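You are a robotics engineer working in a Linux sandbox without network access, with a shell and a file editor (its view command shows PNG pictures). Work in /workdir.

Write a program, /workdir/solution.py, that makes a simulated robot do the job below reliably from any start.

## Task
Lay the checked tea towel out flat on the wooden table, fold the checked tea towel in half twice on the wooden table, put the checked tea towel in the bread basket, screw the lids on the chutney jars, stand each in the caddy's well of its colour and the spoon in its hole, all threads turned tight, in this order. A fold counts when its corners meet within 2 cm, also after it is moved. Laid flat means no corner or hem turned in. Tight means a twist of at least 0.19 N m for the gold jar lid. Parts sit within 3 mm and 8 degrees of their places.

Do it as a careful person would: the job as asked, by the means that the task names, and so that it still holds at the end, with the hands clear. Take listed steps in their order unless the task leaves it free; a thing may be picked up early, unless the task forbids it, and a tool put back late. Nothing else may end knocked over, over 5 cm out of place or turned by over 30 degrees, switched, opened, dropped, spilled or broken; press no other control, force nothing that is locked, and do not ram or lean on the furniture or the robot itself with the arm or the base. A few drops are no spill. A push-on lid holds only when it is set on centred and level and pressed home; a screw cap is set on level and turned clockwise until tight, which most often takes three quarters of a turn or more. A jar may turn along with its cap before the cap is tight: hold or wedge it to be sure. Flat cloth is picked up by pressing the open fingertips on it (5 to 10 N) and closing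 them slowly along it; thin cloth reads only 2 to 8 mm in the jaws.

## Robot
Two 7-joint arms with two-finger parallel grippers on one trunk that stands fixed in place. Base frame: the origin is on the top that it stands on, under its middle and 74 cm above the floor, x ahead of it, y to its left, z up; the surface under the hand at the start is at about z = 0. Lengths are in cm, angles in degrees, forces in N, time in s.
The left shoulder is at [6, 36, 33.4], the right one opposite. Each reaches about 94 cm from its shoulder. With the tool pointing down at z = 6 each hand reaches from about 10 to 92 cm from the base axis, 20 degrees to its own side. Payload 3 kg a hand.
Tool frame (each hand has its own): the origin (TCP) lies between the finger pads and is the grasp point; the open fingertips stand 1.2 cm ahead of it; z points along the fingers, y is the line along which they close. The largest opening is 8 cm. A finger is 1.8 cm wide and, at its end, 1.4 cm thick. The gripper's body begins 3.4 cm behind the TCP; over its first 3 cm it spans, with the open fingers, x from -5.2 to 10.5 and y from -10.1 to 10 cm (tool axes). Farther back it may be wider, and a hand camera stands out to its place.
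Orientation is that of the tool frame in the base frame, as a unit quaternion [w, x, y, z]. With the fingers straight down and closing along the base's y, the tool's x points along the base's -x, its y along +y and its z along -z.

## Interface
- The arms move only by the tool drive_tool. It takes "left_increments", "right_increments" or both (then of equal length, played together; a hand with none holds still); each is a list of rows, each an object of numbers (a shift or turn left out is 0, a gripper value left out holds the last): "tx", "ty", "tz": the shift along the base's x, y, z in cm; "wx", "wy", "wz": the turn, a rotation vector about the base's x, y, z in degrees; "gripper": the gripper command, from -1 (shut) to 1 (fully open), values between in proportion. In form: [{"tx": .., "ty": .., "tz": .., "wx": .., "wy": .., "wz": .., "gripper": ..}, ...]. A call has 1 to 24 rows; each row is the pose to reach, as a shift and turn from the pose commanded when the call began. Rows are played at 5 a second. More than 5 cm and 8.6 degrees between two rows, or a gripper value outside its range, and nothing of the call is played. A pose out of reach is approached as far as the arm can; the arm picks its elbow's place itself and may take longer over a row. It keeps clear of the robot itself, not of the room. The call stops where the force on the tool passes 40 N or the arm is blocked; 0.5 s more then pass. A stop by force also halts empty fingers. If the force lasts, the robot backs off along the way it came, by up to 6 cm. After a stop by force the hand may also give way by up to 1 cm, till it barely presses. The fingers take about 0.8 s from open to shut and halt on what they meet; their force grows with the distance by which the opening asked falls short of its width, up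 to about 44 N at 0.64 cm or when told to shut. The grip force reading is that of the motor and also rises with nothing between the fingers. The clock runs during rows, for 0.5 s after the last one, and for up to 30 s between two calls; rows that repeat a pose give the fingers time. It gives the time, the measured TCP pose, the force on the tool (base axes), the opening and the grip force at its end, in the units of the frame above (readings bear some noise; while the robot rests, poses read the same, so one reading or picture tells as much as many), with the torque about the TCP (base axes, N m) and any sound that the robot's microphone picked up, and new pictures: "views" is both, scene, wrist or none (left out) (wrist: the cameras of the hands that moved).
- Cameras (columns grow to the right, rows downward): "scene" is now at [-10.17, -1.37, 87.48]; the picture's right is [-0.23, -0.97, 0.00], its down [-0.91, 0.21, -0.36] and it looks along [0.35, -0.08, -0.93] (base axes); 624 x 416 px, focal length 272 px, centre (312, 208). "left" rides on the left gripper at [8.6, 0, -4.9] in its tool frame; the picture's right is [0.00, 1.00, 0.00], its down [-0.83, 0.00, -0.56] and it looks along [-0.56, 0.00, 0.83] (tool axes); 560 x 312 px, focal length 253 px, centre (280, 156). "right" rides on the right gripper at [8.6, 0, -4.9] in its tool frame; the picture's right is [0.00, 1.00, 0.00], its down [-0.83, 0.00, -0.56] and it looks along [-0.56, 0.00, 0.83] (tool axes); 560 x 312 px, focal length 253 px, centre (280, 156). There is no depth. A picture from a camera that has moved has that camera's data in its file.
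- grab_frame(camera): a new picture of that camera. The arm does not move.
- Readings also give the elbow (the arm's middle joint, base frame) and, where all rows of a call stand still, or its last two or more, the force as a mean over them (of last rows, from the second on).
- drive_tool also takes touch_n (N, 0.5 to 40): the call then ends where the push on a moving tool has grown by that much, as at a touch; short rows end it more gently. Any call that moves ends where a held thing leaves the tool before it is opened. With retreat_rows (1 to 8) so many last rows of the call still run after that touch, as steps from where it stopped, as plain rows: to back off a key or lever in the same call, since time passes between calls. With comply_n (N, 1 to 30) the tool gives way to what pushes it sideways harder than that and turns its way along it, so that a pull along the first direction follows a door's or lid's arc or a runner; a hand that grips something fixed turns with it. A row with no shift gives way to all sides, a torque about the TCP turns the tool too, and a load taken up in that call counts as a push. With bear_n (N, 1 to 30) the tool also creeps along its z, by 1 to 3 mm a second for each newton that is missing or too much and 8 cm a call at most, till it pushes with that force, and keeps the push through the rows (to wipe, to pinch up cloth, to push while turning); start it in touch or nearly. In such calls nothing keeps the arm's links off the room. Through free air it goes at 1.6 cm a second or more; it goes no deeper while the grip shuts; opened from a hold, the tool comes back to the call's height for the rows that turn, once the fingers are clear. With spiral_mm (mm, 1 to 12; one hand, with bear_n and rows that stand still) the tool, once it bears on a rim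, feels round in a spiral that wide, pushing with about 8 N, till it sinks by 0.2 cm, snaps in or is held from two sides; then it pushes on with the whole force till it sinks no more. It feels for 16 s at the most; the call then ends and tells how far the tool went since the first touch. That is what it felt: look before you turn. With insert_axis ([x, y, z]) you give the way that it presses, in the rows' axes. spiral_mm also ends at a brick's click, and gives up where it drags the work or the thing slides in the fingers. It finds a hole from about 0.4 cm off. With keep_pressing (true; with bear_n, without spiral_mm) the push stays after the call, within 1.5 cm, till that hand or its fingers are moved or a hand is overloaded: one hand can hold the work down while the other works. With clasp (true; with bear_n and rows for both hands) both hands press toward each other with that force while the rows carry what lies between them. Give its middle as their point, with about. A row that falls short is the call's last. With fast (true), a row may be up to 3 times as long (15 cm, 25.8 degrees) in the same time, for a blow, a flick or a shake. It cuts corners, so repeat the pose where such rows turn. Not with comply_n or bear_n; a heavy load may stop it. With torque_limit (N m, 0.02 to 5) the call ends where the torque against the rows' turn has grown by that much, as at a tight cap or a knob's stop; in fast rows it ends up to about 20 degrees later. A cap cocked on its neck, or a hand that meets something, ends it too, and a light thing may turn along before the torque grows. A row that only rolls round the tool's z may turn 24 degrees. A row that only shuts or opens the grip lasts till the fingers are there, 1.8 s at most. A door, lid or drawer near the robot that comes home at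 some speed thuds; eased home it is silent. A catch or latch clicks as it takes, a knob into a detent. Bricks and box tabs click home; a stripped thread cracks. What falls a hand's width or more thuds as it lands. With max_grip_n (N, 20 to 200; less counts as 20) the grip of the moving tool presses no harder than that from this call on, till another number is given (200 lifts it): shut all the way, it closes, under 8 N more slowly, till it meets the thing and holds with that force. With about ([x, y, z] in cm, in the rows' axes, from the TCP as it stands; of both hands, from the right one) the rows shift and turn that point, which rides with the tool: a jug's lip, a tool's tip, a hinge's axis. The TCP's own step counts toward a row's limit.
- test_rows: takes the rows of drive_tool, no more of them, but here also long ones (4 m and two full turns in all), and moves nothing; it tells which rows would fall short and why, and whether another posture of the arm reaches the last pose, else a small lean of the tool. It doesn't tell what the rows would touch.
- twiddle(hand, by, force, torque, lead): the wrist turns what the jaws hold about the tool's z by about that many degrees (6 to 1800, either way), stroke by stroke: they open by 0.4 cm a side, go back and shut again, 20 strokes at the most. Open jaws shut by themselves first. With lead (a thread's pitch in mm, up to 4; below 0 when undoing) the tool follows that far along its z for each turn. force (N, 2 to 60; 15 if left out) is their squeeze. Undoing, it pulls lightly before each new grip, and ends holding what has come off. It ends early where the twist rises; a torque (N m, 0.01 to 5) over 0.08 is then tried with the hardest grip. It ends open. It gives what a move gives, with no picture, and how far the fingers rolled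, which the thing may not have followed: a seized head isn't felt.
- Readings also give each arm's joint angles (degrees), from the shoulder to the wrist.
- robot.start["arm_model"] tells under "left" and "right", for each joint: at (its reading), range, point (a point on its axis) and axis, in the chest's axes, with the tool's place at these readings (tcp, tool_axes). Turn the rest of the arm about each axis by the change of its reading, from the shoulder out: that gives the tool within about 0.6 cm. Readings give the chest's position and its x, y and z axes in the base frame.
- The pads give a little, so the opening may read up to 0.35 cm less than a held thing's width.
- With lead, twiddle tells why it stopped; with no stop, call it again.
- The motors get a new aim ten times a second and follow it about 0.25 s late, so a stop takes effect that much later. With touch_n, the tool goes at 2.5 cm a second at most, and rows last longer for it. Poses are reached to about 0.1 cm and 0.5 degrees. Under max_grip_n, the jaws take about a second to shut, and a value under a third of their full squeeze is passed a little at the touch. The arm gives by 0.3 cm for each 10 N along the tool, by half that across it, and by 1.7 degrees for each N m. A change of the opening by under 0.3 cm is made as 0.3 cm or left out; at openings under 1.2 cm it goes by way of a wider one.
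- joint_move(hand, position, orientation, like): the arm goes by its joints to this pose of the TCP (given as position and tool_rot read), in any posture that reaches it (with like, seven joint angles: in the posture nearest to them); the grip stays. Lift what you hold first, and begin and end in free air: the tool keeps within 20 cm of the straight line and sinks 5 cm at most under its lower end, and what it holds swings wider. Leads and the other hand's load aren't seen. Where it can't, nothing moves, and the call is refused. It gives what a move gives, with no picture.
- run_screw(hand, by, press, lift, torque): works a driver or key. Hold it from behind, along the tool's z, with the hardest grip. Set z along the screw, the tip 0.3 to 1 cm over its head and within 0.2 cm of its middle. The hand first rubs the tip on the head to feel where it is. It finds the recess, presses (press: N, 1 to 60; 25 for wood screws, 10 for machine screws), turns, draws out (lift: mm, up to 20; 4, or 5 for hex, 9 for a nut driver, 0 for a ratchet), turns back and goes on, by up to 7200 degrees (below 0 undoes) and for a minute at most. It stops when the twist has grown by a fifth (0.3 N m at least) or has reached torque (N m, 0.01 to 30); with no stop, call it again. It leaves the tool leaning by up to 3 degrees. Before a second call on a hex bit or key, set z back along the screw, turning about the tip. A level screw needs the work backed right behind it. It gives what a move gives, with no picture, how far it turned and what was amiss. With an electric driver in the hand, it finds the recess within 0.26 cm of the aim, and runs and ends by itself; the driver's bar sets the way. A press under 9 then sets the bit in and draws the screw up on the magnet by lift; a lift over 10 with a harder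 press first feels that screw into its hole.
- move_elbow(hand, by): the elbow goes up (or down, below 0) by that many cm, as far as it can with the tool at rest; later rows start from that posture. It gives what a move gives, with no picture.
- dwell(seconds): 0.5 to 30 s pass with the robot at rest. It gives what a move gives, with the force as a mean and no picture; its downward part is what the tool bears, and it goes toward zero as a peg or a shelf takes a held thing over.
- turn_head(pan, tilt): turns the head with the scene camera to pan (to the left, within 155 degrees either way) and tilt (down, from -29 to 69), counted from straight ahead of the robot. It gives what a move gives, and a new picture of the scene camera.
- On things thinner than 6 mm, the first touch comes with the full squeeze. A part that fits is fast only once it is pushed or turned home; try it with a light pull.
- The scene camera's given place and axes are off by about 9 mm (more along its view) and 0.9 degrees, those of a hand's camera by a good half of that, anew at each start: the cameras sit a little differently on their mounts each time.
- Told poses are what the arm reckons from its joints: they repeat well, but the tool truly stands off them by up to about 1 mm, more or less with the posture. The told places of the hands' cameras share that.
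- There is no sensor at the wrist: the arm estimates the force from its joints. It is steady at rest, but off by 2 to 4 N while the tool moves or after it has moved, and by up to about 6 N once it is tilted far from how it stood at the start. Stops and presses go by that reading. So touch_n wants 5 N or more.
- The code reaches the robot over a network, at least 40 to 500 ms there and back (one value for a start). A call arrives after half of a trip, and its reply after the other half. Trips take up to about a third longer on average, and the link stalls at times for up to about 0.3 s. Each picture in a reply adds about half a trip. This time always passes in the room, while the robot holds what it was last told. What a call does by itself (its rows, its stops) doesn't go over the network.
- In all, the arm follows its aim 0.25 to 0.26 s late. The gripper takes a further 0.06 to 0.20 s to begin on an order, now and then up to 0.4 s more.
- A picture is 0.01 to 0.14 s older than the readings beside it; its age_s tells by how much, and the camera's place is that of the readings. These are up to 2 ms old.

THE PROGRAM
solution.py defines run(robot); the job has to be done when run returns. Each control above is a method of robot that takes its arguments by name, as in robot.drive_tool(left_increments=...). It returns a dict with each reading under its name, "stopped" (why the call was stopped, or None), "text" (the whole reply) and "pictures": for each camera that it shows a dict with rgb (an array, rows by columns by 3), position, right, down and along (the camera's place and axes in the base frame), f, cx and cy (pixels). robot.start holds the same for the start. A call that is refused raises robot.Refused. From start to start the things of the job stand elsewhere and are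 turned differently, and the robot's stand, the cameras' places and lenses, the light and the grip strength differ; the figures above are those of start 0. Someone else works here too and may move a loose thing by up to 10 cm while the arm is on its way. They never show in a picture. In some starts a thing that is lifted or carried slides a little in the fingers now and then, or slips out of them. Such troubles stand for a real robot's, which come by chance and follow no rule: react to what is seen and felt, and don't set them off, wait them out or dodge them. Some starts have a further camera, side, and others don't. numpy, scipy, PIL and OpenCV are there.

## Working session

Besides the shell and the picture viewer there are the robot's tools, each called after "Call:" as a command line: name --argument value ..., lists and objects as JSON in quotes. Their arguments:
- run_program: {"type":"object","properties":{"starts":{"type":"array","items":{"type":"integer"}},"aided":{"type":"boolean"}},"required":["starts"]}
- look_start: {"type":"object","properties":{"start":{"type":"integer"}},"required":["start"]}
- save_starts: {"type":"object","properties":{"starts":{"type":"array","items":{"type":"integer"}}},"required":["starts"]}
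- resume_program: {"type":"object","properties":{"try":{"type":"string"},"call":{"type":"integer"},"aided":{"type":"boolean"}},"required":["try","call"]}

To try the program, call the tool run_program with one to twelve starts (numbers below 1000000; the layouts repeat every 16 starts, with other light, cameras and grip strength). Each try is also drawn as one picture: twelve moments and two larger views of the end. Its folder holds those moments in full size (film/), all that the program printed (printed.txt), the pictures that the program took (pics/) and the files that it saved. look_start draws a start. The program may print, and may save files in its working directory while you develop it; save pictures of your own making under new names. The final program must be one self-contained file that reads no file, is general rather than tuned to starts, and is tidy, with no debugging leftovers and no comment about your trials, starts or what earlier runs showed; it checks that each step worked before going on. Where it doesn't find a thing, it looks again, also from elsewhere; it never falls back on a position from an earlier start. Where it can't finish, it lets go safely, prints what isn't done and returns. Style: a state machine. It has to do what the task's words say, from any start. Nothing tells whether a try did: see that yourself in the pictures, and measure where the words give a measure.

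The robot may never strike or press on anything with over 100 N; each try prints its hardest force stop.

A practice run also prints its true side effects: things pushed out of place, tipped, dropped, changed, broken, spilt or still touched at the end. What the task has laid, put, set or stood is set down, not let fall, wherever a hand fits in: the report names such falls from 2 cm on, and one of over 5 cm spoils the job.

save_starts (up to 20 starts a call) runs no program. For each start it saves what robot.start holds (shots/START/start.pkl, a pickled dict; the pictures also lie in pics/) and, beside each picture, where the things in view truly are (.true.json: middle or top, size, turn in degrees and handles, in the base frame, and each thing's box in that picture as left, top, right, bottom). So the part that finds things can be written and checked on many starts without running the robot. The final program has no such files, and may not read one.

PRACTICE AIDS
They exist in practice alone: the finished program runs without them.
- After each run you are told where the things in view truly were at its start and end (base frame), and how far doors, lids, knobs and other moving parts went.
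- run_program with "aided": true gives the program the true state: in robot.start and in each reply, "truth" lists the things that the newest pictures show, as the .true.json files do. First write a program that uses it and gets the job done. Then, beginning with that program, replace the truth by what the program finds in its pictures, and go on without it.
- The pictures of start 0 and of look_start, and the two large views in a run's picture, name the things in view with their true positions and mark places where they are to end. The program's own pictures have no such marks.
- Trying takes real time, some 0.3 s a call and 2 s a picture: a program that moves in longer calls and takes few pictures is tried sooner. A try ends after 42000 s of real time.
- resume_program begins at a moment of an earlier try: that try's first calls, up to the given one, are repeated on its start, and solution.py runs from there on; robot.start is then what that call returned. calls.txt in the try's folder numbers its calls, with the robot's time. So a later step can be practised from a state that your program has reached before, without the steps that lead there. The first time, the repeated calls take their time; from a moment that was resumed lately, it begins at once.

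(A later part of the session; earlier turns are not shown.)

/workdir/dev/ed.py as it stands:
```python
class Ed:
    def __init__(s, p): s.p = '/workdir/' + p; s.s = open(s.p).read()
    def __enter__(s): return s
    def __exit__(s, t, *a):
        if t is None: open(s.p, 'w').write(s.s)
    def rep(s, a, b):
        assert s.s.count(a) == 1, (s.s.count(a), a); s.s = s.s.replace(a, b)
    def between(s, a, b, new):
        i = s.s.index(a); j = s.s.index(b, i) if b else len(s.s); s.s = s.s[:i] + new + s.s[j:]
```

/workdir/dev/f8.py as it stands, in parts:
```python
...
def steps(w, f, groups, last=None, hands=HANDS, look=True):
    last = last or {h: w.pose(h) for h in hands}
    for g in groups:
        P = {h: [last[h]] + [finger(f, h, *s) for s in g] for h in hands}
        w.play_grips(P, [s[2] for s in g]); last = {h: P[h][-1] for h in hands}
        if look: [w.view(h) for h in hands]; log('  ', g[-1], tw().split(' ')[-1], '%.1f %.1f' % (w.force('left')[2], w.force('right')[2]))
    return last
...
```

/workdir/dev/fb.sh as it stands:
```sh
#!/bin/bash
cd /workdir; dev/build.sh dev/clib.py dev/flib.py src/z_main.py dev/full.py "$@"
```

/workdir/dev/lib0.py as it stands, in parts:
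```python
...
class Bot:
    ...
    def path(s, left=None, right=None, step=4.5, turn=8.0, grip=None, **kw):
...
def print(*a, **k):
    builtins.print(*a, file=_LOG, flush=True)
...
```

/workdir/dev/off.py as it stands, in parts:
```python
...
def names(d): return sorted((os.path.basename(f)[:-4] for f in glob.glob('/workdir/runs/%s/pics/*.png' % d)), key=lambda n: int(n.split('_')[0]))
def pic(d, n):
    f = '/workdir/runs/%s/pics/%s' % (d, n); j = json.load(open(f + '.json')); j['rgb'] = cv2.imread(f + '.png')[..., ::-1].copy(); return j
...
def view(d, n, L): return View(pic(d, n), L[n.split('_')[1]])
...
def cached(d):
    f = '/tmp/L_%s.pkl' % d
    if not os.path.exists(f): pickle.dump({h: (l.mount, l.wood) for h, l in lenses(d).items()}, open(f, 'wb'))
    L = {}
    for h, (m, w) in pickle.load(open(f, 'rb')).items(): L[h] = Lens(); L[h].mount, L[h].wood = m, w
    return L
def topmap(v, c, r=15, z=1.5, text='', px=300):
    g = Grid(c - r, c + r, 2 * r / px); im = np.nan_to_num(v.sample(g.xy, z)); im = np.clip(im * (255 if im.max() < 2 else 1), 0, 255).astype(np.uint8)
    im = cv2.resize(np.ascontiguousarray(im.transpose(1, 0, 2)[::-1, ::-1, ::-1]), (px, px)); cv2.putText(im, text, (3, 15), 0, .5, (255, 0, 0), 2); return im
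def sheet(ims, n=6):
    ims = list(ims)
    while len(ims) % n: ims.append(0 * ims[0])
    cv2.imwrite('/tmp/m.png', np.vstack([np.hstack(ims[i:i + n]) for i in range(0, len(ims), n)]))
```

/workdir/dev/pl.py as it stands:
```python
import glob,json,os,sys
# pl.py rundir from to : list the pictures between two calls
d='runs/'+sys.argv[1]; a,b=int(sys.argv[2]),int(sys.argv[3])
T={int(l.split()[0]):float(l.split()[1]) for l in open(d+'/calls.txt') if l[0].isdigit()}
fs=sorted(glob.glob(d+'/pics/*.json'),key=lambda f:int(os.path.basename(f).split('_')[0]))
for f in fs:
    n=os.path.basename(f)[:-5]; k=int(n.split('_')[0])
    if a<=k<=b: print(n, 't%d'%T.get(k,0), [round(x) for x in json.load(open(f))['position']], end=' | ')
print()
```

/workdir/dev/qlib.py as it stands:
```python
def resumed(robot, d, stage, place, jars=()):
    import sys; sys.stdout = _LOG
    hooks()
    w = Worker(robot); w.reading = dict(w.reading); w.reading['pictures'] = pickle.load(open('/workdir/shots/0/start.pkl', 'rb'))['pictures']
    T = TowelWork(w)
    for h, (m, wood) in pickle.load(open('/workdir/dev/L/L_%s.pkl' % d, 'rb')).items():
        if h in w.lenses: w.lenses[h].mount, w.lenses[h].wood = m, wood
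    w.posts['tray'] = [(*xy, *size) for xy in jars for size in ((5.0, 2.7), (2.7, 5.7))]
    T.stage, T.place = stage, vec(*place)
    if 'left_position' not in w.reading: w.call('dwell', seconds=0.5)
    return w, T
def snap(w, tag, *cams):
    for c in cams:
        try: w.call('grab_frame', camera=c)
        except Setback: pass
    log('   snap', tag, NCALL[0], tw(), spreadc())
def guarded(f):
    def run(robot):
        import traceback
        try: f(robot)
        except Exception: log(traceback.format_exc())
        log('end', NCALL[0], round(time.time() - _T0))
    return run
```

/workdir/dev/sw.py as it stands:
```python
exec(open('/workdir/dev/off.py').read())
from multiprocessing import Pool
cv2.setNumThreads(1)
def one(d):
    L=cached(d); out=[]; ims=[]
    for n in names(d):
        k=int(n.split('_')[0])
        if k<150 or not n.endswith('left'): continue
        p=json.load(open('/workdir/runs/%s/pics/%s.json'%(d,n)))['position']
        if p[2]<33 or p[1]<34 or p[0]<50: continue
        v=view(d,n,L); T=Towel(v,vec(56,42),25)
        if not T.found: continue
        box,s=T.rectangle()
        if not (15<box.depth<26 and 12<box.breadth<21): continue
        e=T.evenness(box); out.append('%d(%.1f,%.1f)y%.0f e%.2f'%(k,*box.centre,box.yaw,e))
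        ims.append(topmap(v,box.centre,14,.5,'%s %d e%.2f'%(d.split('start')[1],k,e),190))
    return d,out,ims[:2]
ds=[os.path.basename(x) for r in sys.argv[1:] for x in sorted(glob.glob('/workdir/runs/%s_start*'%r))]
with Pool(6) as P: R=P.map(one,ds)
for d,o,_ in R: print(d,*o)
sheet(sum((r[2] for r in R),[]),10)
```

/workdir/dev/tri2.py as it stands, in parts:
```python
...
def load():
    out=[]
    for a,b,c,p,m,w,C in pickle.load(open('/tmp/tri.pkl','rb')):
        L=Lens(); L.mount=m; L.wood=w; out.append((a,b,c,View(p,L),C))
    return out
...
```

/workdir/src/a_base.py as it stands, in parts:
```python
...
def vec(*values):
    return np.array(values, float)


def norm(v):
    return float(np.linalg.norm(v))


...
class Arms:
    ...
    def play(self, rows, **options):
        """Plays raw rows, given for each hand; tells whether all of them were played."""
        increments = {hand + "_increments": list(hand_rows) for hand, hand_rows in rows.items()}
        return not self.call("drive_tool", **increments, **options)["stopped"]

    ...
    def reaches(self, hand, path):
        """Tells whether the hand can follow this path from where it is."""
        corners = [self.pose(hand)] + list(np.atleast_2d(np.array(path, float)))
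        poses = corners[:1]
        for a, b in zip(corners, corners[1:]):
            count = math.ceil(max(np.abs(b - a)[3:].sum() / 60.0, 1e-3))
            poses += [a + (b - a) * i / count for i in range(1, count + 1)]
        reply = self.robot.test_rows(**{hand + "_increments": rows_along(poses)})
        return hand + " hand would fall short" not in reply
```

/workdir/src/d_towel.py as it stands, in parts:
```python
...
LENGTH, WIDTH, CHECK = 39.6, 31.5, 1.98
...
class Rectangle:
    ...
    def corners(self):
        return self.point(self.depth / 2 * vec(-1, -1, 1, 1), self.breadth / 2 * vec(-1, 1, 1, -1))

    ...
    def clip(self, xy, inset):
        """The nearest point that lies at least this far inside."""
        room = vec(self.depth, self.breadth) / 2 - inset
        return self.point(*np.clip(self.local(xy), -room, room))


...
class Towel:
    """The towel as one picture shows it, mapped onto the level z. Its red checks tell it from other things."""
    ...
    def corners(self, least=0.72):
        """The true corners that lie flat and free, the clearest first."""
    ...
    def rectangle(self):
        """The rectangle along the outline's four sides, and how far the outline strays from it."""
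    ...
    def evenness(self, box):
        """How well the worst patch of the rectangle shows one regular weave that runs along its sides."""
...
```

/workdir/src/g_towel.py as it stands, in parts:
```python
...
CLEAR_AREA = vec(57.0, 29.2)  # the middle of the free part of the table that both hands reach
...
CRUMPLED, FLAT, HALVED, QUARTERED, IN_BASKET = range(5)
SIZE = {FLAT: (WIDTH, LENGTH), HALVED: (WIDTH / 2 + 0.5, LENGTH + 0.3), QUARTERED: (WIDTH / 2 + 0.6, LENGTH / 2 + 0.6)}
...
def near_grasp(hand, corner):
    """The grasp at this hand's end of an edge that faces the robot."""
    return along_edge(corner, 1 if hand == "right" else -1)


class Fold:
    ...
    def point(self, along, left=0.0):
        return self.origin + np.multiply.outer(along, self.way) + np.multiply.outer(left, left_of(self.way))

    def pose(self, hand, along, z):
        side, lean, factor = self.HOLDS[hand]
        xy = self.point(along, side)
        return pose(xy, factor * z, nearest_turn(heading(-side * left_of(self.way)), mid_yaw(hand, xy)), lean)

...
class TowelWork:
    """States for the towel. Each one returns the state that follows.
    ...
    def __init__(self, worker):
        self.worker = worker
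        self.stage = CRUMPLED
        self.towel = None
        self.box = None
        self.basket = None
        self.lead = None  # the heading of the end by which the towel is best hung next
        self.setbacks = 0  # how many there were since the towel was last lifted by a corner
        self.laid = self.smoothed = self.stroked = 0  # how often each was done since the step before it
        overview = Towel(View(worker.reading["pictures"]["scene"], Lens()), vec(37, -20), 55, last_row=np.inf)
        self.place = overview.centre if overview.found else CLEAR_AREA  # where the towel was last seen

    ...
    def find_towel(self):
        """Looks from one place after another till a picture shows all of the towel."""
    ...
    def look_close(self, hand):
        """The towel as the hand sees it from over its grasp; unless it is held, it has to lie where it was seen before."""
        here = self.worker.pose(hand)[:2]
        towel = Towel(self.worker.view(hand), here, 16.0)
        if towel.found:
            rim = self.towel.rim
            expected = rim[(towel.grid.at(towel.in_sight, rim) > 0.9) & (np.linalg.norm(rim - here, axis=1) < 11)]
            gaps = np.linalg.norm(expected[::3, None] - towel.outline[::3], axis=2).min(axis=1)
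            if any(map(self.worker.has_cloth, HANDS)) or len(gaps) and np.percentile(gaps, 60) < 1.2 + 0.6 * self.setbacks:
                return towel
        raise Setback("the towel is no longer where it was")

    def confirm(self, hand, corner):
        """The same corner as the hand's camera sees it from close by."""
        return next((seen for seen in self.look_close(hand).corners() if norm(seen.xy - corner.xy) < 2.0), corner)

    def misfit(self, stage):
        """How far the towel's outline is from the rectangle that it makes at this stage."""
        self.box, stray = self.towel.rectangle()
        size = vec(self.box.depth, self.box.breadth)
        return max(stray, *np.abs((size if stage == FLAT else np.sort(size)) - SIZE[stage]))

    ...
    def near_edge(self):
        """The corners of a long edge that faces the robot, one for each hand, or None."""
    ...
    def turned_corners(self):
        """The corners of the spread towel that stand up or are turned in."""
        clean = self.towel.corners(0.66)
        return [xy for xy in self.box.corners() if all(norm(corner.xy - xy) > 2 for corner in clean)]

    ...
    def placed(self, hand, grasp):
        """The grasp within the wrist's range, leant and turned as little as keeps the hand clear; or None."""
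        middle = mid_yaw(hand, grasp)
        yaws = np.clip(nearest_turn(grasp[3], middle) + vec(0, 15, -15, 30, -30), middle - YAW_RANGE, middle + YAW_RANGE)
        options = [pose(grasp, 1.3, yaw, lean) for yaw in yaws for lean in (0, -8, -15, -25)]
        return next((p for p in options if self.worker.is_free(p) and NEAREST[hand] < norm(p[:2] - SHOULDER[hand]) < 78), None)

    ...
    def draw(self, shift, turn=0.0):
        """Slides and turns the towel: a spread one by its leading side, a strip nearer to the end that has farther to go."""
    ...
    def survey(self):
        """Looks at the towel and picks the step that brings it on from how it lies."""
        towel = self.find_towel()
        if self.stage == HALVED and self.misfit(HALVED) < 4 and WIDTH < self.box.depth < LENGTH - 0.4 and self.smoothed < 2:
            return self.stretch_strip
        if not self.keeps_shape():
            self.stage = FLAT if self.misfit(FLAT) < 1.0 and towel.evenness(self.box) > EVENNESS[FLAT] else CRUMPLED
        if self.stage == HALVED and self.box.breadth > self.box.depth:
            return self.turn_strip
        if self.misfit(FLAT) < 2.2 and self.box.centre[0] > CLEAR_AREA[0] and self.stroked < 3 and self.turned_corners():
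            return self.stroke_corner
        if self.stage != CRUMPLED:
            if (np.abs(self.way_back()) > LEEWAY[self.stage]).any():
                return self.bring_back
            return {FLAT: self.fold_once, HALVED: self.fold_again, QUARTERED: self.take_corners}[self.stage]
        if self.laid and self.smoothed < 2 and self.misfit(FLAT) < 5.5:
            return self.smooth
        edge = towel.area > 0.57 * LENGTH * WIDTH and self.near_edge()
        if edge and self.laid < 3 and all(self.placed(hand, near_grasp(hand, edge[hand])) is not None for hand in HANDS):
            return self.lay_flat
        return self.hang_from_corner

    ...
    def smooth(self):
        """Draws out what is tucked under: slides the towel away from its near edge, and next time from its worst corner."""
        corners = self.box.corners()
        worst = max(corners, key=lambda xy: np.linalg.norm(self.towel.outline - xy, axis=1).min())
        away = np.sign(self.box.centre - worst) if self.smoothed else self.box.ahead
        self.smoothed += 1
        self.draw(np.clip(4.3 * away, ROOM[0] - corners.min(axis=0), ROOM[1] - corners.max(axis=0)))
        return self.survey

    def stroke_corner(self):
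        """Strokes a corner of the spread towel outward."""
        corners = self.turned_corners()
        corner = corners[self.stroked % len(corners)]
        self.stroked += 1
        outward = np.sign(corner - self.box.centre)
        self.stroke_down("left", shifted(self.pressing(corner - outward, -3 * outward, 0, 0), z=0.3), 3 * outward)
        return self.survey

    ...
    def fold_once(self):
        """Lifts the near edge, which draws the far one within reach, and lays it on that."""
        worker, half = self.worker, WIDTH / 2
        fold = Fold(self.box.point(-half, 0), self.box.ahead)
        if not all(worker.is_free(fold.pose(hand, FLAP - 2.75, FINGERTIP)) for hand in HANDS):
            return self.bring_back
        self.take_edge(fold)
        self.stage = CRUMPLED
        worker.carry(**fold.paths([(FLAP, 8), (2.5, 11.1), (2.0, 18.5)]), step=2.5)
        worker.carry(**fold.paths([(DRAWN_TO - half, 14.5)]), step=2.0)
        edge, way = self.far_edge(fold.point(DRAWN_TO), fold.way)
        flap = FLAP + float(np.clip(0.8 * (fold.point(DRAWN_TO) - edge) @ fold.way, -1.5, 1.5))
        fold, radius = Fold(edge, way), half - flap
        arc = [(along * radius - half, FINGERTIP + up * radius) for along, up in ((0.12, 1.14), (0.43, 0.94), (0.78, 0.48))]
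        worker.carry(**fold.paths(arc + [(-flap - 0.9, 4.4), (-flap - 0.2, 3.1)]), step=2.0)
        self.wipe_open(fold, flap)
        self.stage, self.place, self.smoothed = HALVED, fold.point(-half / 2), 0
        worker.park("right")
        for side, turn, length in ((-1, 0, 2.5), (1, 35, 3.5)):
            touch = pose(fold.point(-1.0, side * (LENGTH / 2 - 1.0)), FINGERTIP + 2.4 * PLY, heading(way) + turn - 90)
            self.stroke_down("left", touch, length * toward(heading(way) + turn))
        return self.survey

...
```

View /tmp/m.png

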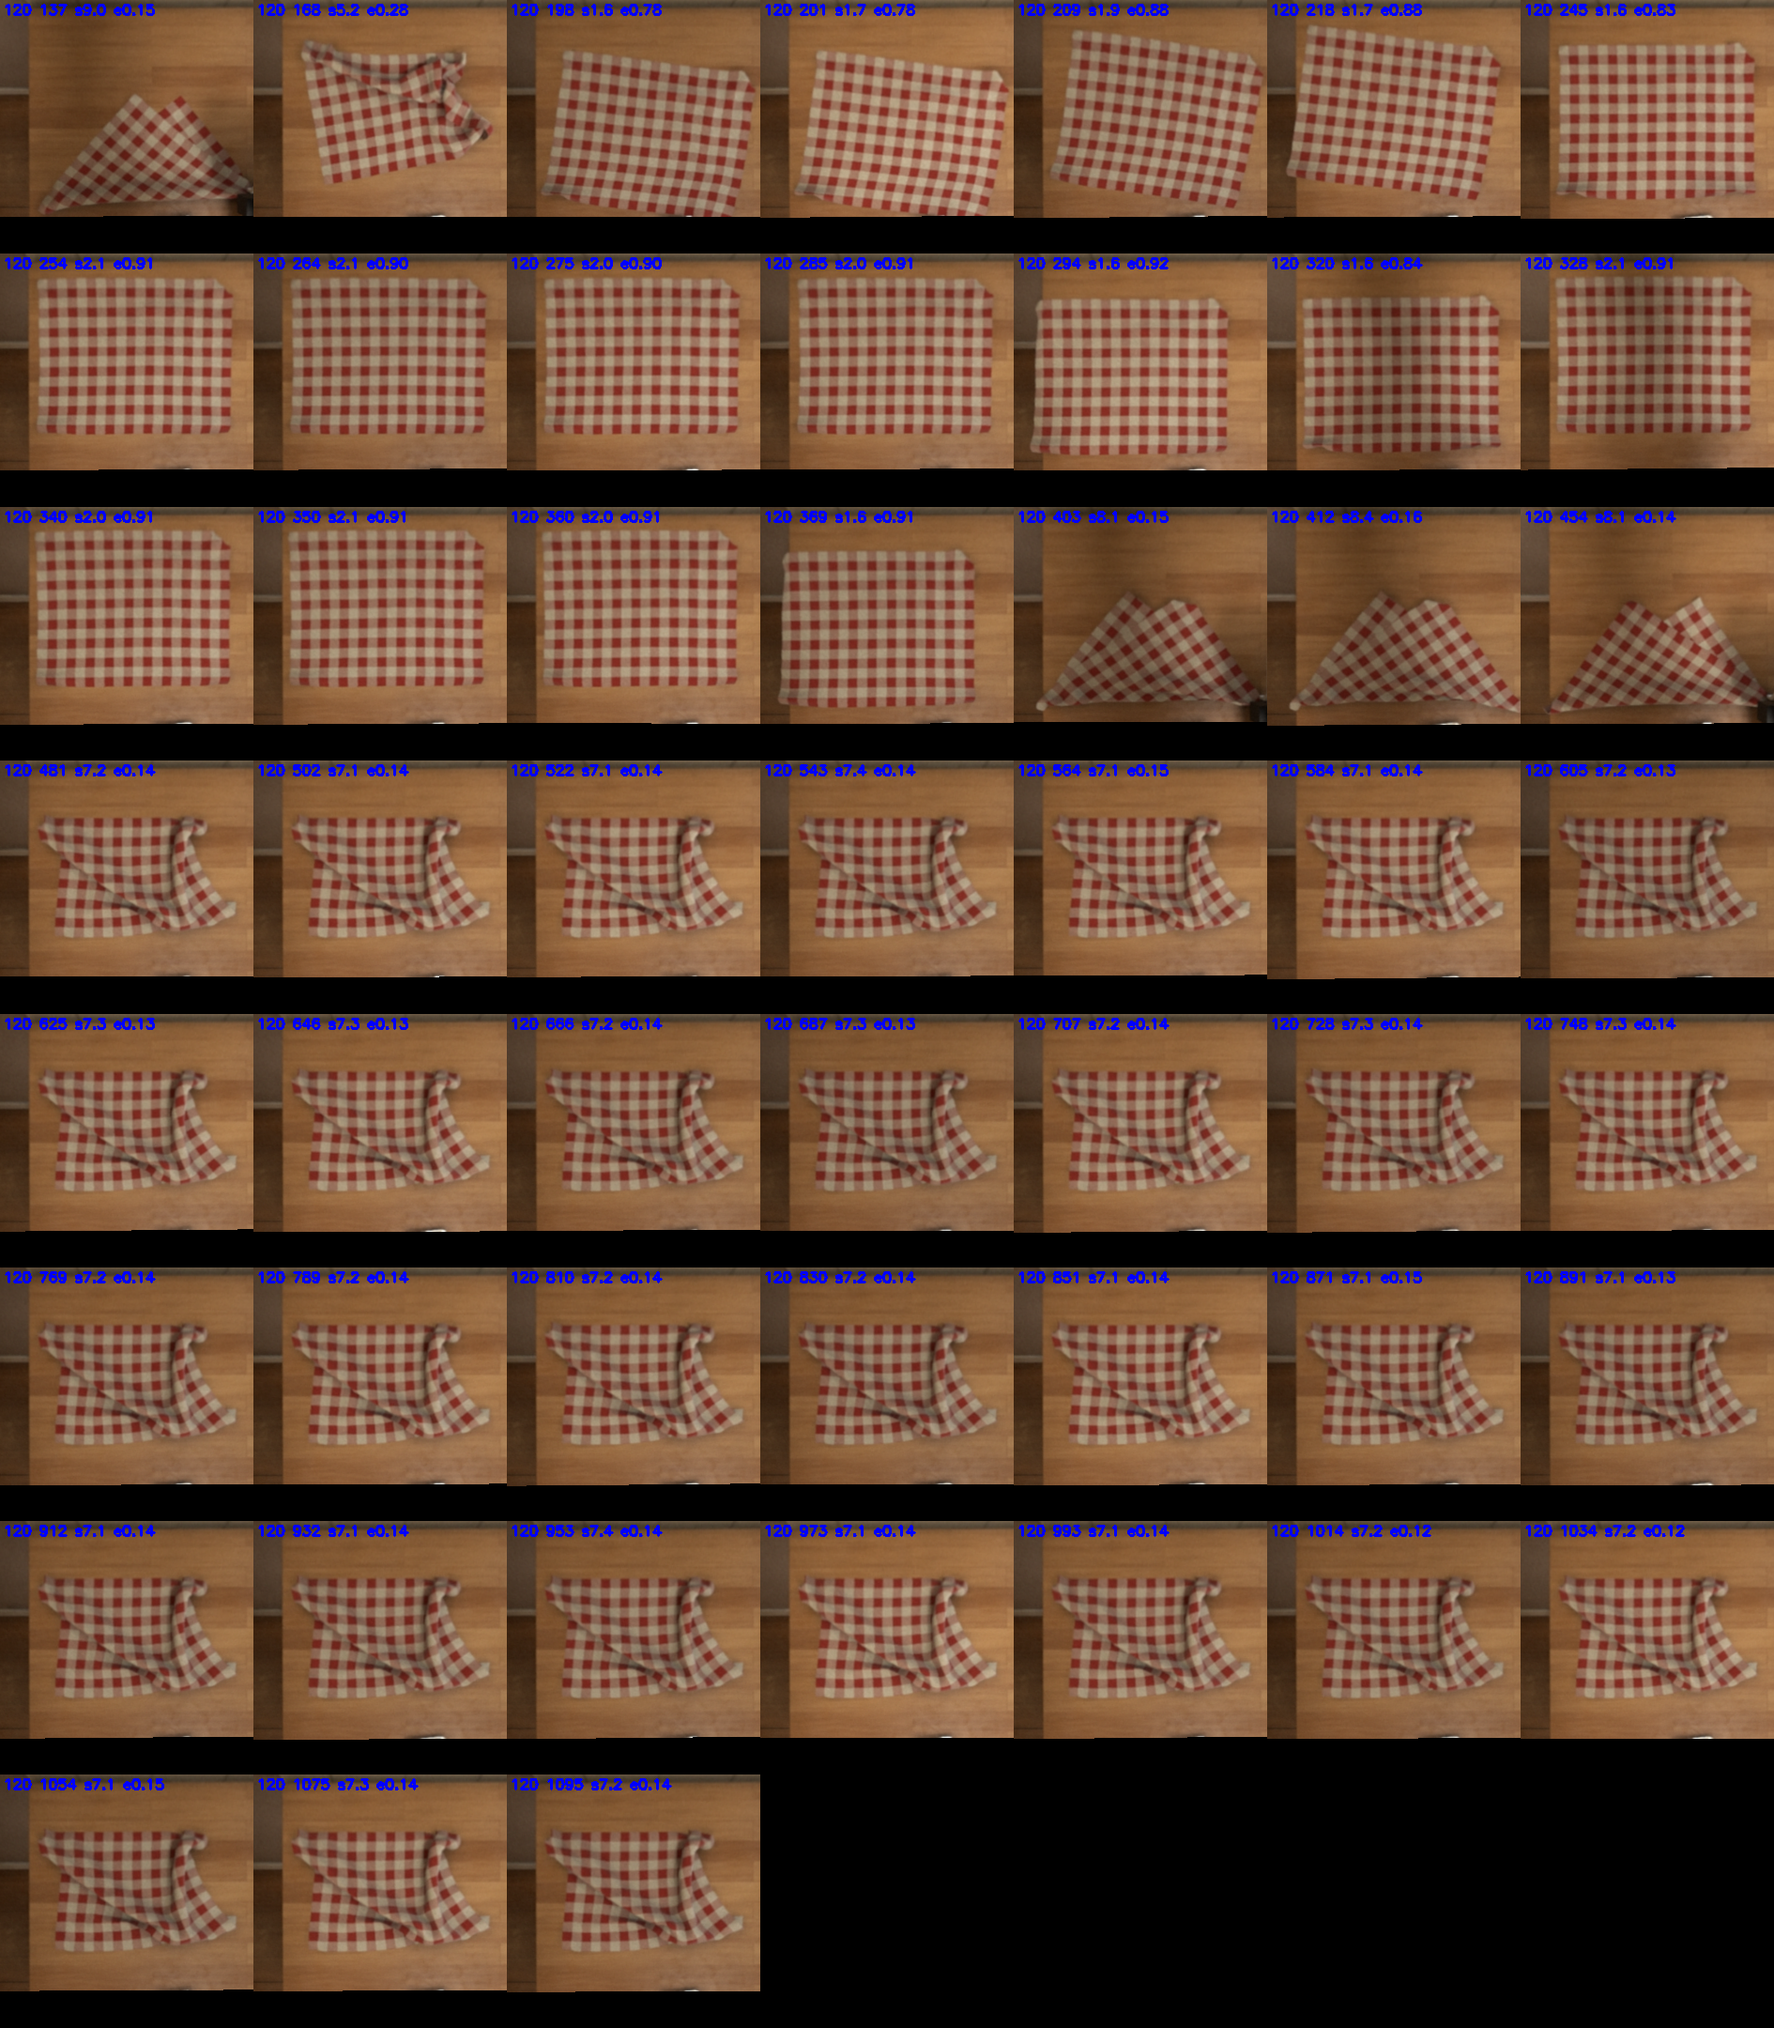

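```bash
cd /workdir; grep -n "^STAND\|^FINGER_ROW" src/*.py; python3 dev/pl.py 215_start120 481 503; cat > /tmp/a.py <<'EOF'
exec(open('/workdir/dev/off.py').read())
ims=[]; d='215_start120'; L=cached(d)
for n in ('168_left','198_left','245_left','254_left','294_left'):
    v=view(d,n,L); T=Towel(v,vec(56,30)); box,s=T.rectangle()
    ims.append(topmap(v,box.corners()[3]+(-2,2),6,.2,n,312))
T=Towel(view(d,'481_left',L),vec(56,30)); W=TowelWork.__new__(TowelWork); W.towel=T; e=W.near_edge(); print({h:(c.xy,c.inward,c.likeness) for h,c in e.items()}, T.area/(LENGTH*WIDTH))
for n in names(d):
    if 481<int(n.split('_')[0])<502: ims.append(cv2.resize(pic(d,n)['rgb'][...,::-1],(312,312)))
sheet(ims,7)
EOF
python3 /tmp/a.py
```

```text
src/c_parts.py:14:STAND_FRONT, STAND_END, STAND_TOP, STAND_SLOPE = 50.0, 3.0, 26.6, 2.1  # the wedge that is left to the leaflet
src/d_towel.py:6:FINGER_ROW = 228  # a hand camera sees its own fingers below this row
481_left t984 [49, 29, 47] | 487_left t993 [46, 52, 18] | 488_right t995 [51, 4, 21] | 502_left t1018 [50, 29, 47] | 
{'left': (array([43.85, 45.75]), np.float64(-49.09464704957578), np.float64(0.8528561641772588)), 'right': (array([48.78,  6.76]), 63.20551799469527, 0.0)} 0.6121661054994388
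```

View /tmp/m.png

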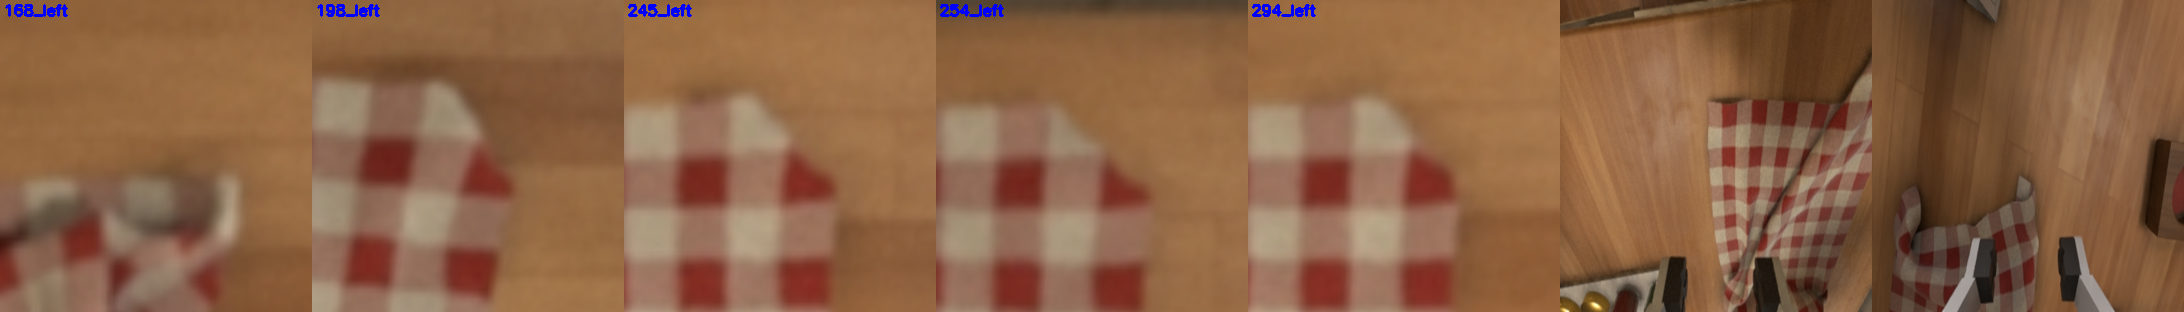

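```bash
cd /workdir; cat > /tmp/e.py <<'EOF'
import sys; sys.path.insert(0,'dev')
from ed import Ed
with Ed('src/g_towel.py') as e:
    e.rep('''        here = self.worker.pose(hand)[:2]
        towel = Towel(self.worker.view(hand), here, 16.0)
        if towel.found:
''','''        here, view = self.worker.pose(hand)[:2], self.worker.view(hand)
        towel = Towel(view, here, 16.0)
        if not towel.found:  # most of it may show between the fingers
            towel = Towel(view, here, 16.0, last_row=np.inf)
        if towel.found:
''')
    e.rep('''        """Looks at the towel and picks the step that brings it on from how it lies."""
        towel = self.find_towel()
''','''        """Looks at the towel and goes on from how it lies. Where one step gets nowhere, it starts anew."""
        self.steps.append(self.next_step(self.find_towel()))
        if self.steps[-8:].count(self.steps[-1]) == 8:
            self.stage, self.steps = CRUMPLED, [self.hang_from_corner]
        return self.steps[-1]

    def next_step(self, towel):
        """Notes the stage that the towel is at, and returns the state that brings it on."""
''')
    e.rep('''        if self.misfit(FLAT) < 2.2 and self.box.centre[0] > CLEAR_AREA[0] and self.stroked < 3 and self.turned_corners():
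''','''        drawn_out = self.misfit(FLAT) < 2.2 and (self.box.centre[0] > CLEAR_AREA[0] or self.smoothed > 1)
        if drawn_out and self.stroked < 3 and self.turned_corners():
''')
    e.rep('''        self.smoothed += 1
        self.draw(np.clip(4.3''','''        self.smoothed, self.stroked = self.smoothed + 1, min(self.stroked, 1)
        self.draw(np.clip(4.3''')
    e.rep('''        self.setbacks = 0  # how''','''        self.steps = []  # the states that the surveys have led to
        self.setbacks = 0  # how''')
EOF
python3 /tmp/e.py; cat > /tmp/a.py <<'EOF'
exec(open('/workdir/dev/off.py').read())
d='215_start120'; L=cached(d)
class Fake(Worker):
    def __init__(s): s.posts={'tray':[(31.3,21.7,5,2.7),(31.3,21.7,2.7,5.7)]}
    def has_cloth(s,h): return False
w=Fake(); w.reading={'pictures':{'scene':pic(d,'000_scene') if os.path.exists('/workdir/runs/%s/pics/000_scene.png'%d) else pickle.load(open('/workdir/shots/0/start.pkl','rb'))['pictures']['scene']}}
W=TowelWork(w); W.towel=Towel(view(d,'481_left',L),vec(56,30)); e=W.near_edge()
g=W.placed('right',near_grasp('right',e['right'])); print(g)
w.pose=lambda h:g; w.view=lambda h:view(d,'488_right',L)
for W.setbacks in range(4):
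    try: c=W.confirm('right',e['right']); print(W.setbacks,'ok',c.xy)
    except Setback as x: print(W.setbacks,x)
def ft(n):
    def f(): W.towel=Towel(view(d,n,L),vec(56,30)); return W.towel
    W.find_towel=f
ft('481_left'); print([W.survey().__name__ for _ in range(10)])
ft('294_left'); W.laid,W.smoothed,W.stroked=1,2,1; print(W.survey().__name__, W.turned_corners())
W.stroke_down=lambda *a: print(a)
for _ in range(2):
    try: W.stroke_corner()
    except Setback as x: print(x)
EOF
python3 /tmp/a.py; python3 dev/sw.py 215 | cut -c1-200
```

```text
[ 49.72   9.18   1.3  108.21 -25.     0.  ]
0 ok [48.78  6.76]
1 ok [48.78  6.76]
2 ok [48.78  6.76]
3 ok [48.78  6.76]
['lay_flat', 'lay_flat', 'lay_flat', 'lay_flat', 'lay_flat', 'lay_flat', 'lay_flat', 'hang_from_corner', 'lay_flat', 'lay_flat']
stroke_corner [array([38.71, 13.14]), array([70.6 , 52.59]), array([70.46, 13.03])]
('left', array([69.6 , 51.59,  1.57, -0.  , 15.  ,  0.  ]), array([3., 3.]))
('left', array([69.46, 14.03,  1.57,  0.  , 15.  ,  0.  ]), array([ 3., -3.]))
215_start117 278(56.0,45.0)y-3 e0.45 286(56.4,45.2)y-2 e0.92 295(56.3,41.1)y-1 e0.91 303(55.5,45.2)y-0 e0.92
215_start118 277(56.0,45.4)y-0 e0.14 286(56.5,45.3)y-1 e0.90 294(56.5,41.1)y-1 e0.91 302(55.6,45.2)y0 e0.93
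215_start119 272(56.1,45.3)y-0 e0.25 281(56.7,45.3)y0 e0.91 289(56.7,41.1)y0 e0.90 298(55.7,45.2)y0 e0.89
215_start120
215_start121 265(56.1,45.3)y-0 e0.20 274(56.6,45.3)y0 e0.85 282(56.6,41.1)y0 e0.88 291(55.6,45.1)y-0 e0.89
215_start122 276(55.9,45.2)y-1 e0.37 285(56.3,45.3)y-0 e0.90 293(56.3,41.3)y0 e0.90 301(55.4,45.2)y0 e0.92
215_start123 269(56.0,45.4)y-1 e0.40 277(56.1,45.4)y-2 e0.93 286(56.2,40.9)y-2 e0.93 294(55.6,45.1)y0 e0.92
215_start124 265(56.0,45.3)y-1 e0.23 274(56.4,45.3)y0 e0.89 282(56.4,41.3)y0 e0.91 290(55.6,45.2)y0 e0.90
215_start125 285(56.0,45.3)y-1 e0.38 294(56.5,45.4)y-1 e0.92 302(56.4,41.0)y-1 e0.92 310(55.6,45.2)y-1 e0.91
215_start126 301(55.9,45.2)y-2 e0.30 309(56.5,45.2)y-2 e0.90 318(56.4,41.0)y-2 e0.91 326(55.5,45.1)y0 e0.90
215_start127 269(55.9,45.2)y-1 e0.28 278(56.4,45.2)y0 e0.81 286(56.3,41.2)y-0 e0.85 294(55.5,45.1)y-0 e0.83
215_start128 267(55.8,45.2)y-1 e0.39 276(56.1,45.3)y-1 e0.94 284(56.2,41.1)y-1 e0.94 292(55.5,45.2)y0 e0.94
```

```bash
cd /workdir; sed -i 's/self.smoothed + 1, min(self.stroked, 1)/self.smoothed + 1, 0/' src/g_towel.py; cat > dev/stages.py <<'EOF'
exec(open('/workdir/dev/off.py').read())
from multiprocessing import Pool
cv2.setNumThreads(1)
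def one(d):
    L=cached(d); best={}
    for n in names(d):
        k=int(n.split('_')[0]); p=json.load(open('/workdir/runs/%s/pics/%s.json'%(d,n)))['position']
        if k<130 or p[2]<33 or not (p[0]>44 and n.endswith('left') or p[1]<-45 and abs(p[2]-42)<1): continue
        v=view(d,n,L); z=1.5 if p[1]<0 else .2; T=Towel(v,vec(54,32) if p[1]>0 else vec(*p[:2]),32,z=z)
        if not T.found: continue
        box,s=T.rectangle(); size=np.sort([box.depth,box.breadth])
        for st in (1,2,3):
            if np.abs(size-SIZE[st]).max()<2.5 and (st!=2 or box.breadth>box.depth): best[4 if p[1]<0 else st]=topmap(v,box.centre,22 if st<3 else 14,z,'%s e%.2f'%(d.split('start')[1],T.evenness(box)),165)
    return np.vstack([best.get(i,np.zeros((165,165,3),np.uint8)) for i in (1,2,3,4)])
with Pool(2) as P: R=P.map(one,[os.path.basename(x) for x in sorted(glob.glob('/workdir/runs/%s_start*'%sys.argv[1]))])
sheet(R,len(R))
EOF
python3 dev/stages.py 215
```

```text
(no output)
```

View /tmp/m.png

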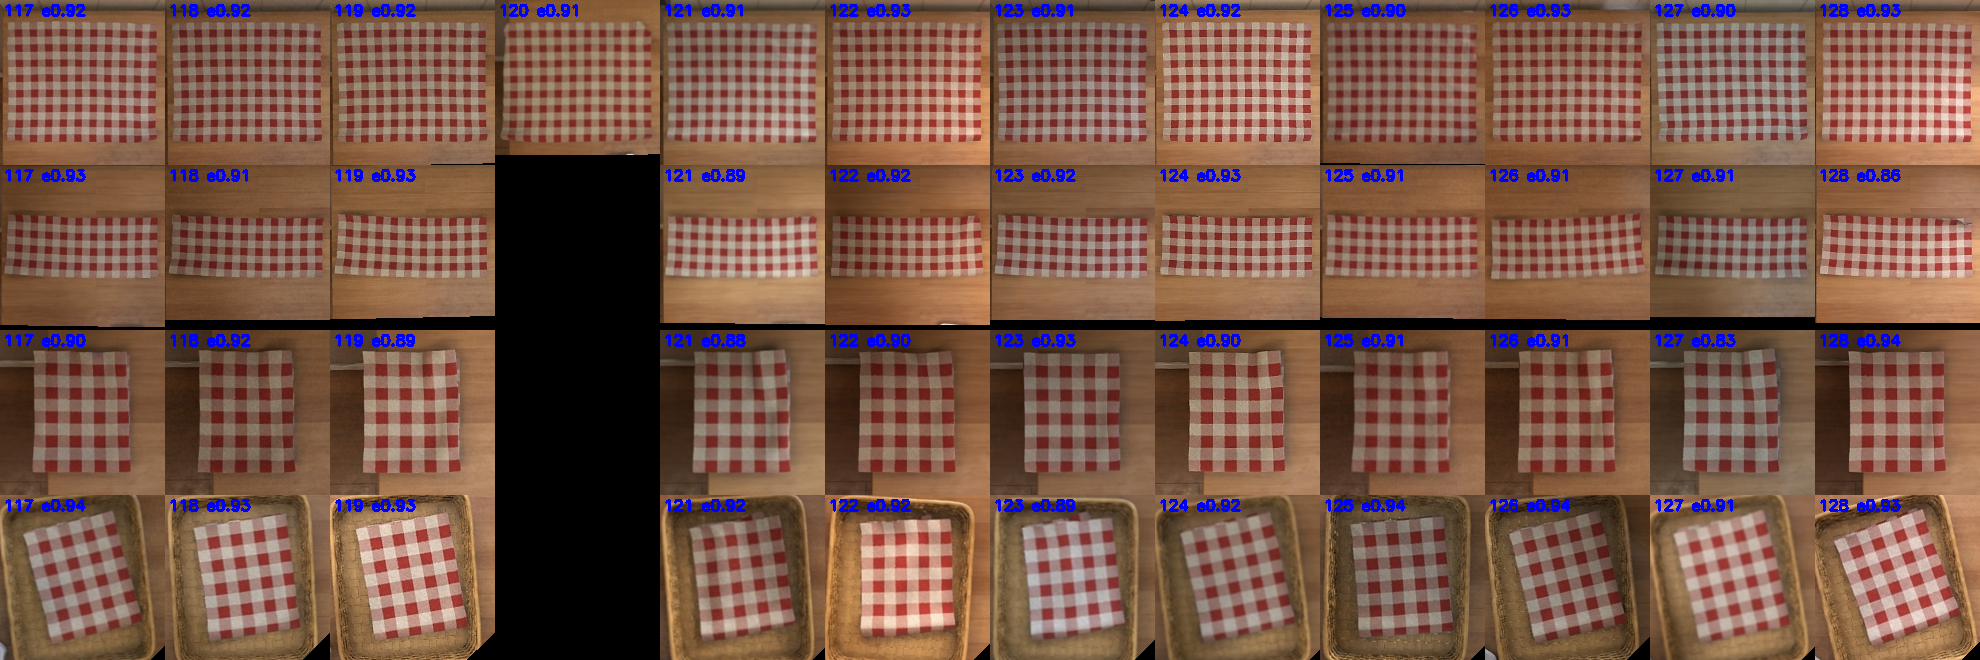

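```bash
cd /workdir; python3 dev/pl.py 215_start128 215 270; cat > /tmp/a.py <<'EOF'
exec(open('/workdir/dev/off.py').read())
ims=[]; d='215_start128'; L=cached(d)
for n in names(d):
    k=int(n.split('_')[0])
    if 215<k<266 and n.endswith('left') and pic(d,n)['position'][2]>33:
        v=view(d,n,L); T=Towel(v,vec(52,36)); box,s=T.rectangle(); c=box.corners()[3 if box.breadth>box.depth else 1]
        print(n,s,T.evenness(box),[(x.xy.round(1),round(x.likeness,2)) for x in T.corners(.3)])
        ims.append(topmap(v,c,6,.2,n,312))
sheet(ims,len(ims))
EOF
python3 /tmp/a.py
```

```text
233_left t451 [50, 29, 47] | 243_left t467 [43, 41, 36] | 251_left t478 [46, 47, 36] | 267_left t528 [56, 45, 36] | 
233_left 0.5608498819183687 0.8467096242261294 [(array([47.8,  9.3]), np.float64(0.88)), (array([64.5, 49.1]), np.float64(0.88)), (array([48.8, 50.1]), np.float64(0.88)), (array([63.7,  9.7]), np.float64(0.67))]
243_left 0.5040303596220248 0.8397318370294331 [(array([64.5, 29.6]), np.float64(0.89)), (array([28. , 52.9]), np.float64(0.87)), (array([25. , 37.3]), np.float64(0.87)), (array([67.5, 45. ]), np.float64(0.65))]
251_left 1.1570993963888343 0.8670790057815574 [(array([65.9, 37.3]), np.float64(0.9)), (array([25.5, 52.2]), np.float64(0.86)), (array([25.7, 36.5]), np.float64(0.83)), (array([66.2, 52.3]), np.float64(0.53))]
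```

View /tmp/m.png

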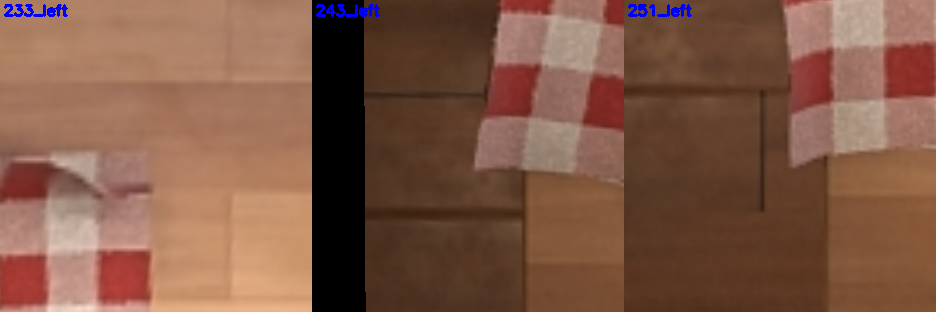

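```bash
cd /workdir; cat > dev/ears.py <<'EOF'
exec(open('/workdir/dev/off.py').read())
from multiprocessing import Pool
cv2.setNumThreads(1)
def one(d):
    L=cached(d)
    for n in names(d):
        k=int(n.split('_')[0]); p=json.load(open('/workdir/runs/%s/pics/%s.json'%(d,n)))['position']
        if k<200 or p[2]<45 or not n.endswith('left'): continue
        v=view(d,n,L); T=Towel(v,vec(54,32),32)
        if not T.found: continue
        box,s=T.rectangle()
        if abs(box.depth-16.2)<2.5 and abs(box.breadth-40)<2.5:
            C=T.corners(.2); out=[]
            for c in box.corners()[2:]:
                l=max([x.likeness for x in C if norm(x.xy-c)<2],default=0)
                out.append(topmap(v,c+1.5*np.sign(box.centre-c),4,.2,'%s %.2f'%(d.split('start')[1],l),120))
            return np.hstack(out)
with Pool(2) as P: R=P.map(one,[os.path.basename(x) for r in sys.argv[1:] for x in sorted(glob.glob('/workdir/runs/%s_start*'%r))])
sheet([r for r in R if r is not None],7)
EOF
python3 dev/ears.py 202 208 215; sed -n 180,206p runs/215_start128/calls.txt | sed 's/ s / /; s/drive_tool/d/; s/test_rows/t/' | tr '\n' ';'
```

```text
180 332.7 t;181 338.2 d;182 340.6 d;183 341.6 move_elbow;184 341.9 t;185 345.4 d;186 347.5 d;187 349.2 d;188 350.4 d;189 350.6 t;190 353.5 d;191 355.8 d;192 357.6 d;193 358.9 d;194 359.1 t;195 362.2 d;196 362.5 grab_frame;197 363.0 t;198 366.3 d;199 368.5 d;200 374.0 d;201 375.4 d;202 375.6 t;203 381.7 d;204 382.6 d;205 382.9 grab_frame;206 383.4 t;
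```

View /tmp/m.png

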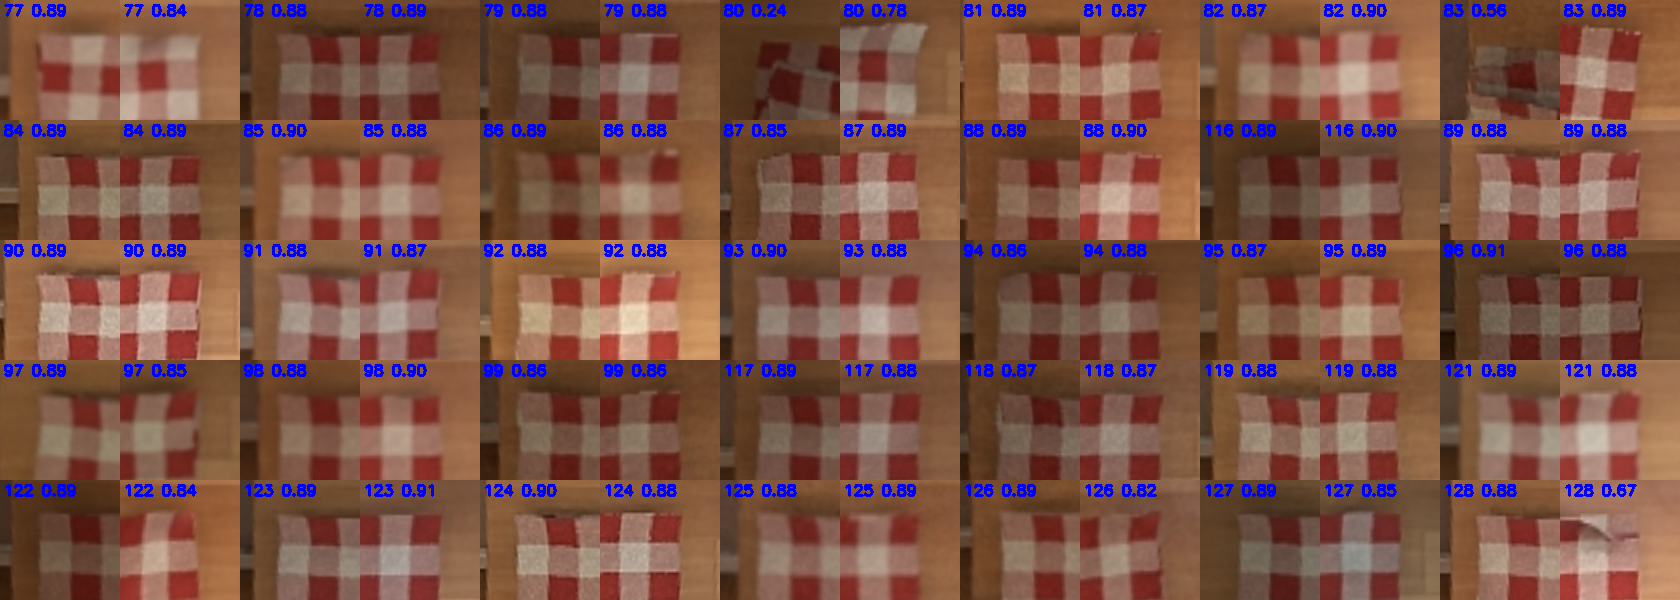

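```bash
cd /workdir; cat > /tmp/e.py <<'EOF'
import sys; sys.path.insert(0,'dev')
from ed import Ed
with Ed('src/g_towel.py') as e:
    e.rep('''            return self.turn_strip
''','''            return self.stroke_corner if self.stroked < 2 and self.turned_corners() else self.turn_strip
''')
    e.rep('''        """The corners of the spread towel that stand up or are turned in."""
        clean = self.towel.corners(0.66)''','''        """The corners of the spread or halved towel that stand up or are turned in."""
        clean = self.towel.corners(0.75 if self.stage == HALVED else 0.66)''')
    e.rep('"""Strokes a corner of the spread towel outward."""','"""Strokes a corner that does not lie flat outward."""')
    e.rep('self.stage, self.place, self.smoothed = HALVED, fold.point(-half / 2), 0','self.stage, self.place, self.smoothed, self.stroked = HALVED, fold.point(-half / 2), 0, 0')
EOF
cp src/g_towel.py old/g_towel_before_ear.py; python3 /tmp/e.py; cp /tmp/L_215_start128.pkl dev/L/
cat > dev/u4.py <<'EOF'
@guarded
def run(robot):
    w, T = resumed(robot, '215_start128', HALVED, (56, 29.5))
    state = T.survey
    while state.__name__ != 'take_corners' and NCALL[0] < 130: state = state()
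EOF
dev/fb.sh dev/qlib.py dev/u4.py
```

```text
(no output)
```

Call:
resume_program --try "215_start128" --call 196 --aided true

```text
start 128: the program ran to its end; ended at 502 s after 68 calls; force stops 0; side effects: none; picture: runs/216_start128/film.png
truly, at the start (base frame, cm): checked tea towel middle [22.6, -24.2, 1.8], its own corners [[19.6, -16.6, 0.1], [14.1, -22.2, 2.0], [29.0, -35.4, 0.3], [36.9, -20.6, 0.1]], 31% lying open; wooden table top [36.9, -26.2, 0.0], turned -90.0 degrees; bread basket top [20.7, -56.4, 0.5], turned -77.0 degrees; wooden caddy middle [22.1, 2.3, 1.2], turned -101.0 degrees; cilantro chutney jar middle [30.8, 18.6, 3.0], turned -85.0 degrees; tomato chutney jar middle [23.0, 18.0, 3.0], turned -85.0 degrees; chutney spoon middle [19.4, 14.4, 6.3], turned -85.0 degrees; gold jar lid middle [15.2, 17.3, 1.1], turned -85.0 degrees; gold jar lid middle [7.4, 16.6, 1.1], turned -85.0 degrees; bread basket middle [20.7, -56.4, 2.0], turned -77.0 degrees; leaflet middle [64.6, -24.0, 13.3], turned -90.0 degrees
truly, at the end (base frame, cm): checked tea towel middle [55.7, 45.6, 0.4], its own corners [[64.6, 52.9, 0.1], [64.9, 53.0, -0.1], [65.2, 52.9, 1.9], [65.3, 52.8, 0.2]], 26% lying open; wooden table top [36.9, -26.2, 0.0], turned -90.0 degrees; bread basket top [20.7, -56.4, 0.5], turned -77.0 degrees; wooden caddy middle [22.1, 2.3, 1.2], turned -101.0 degrees; cilantro chutney jar middle [30.8, 18.6, 3.0], turned -85.0 degrees; tomato chutney jar middle [23.0, 18.0, 3.0], turned -85.0 degrees; chutney spoon middle [19.4, 14.4, 6.3], turned -85.0 degrees; gold jar lid middle [15.2, 17.3, 1.1], turned -85.0 degrees; gold jar lid middle [7.4, 16.6, 1.1], turned -85.0 degrees; bread basket middle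 [20.7, -56.4, 2.0], turned -77.0 degrees; leaflet middle [64.6, -24.0, 13.3], turned -90.0 degrees
```

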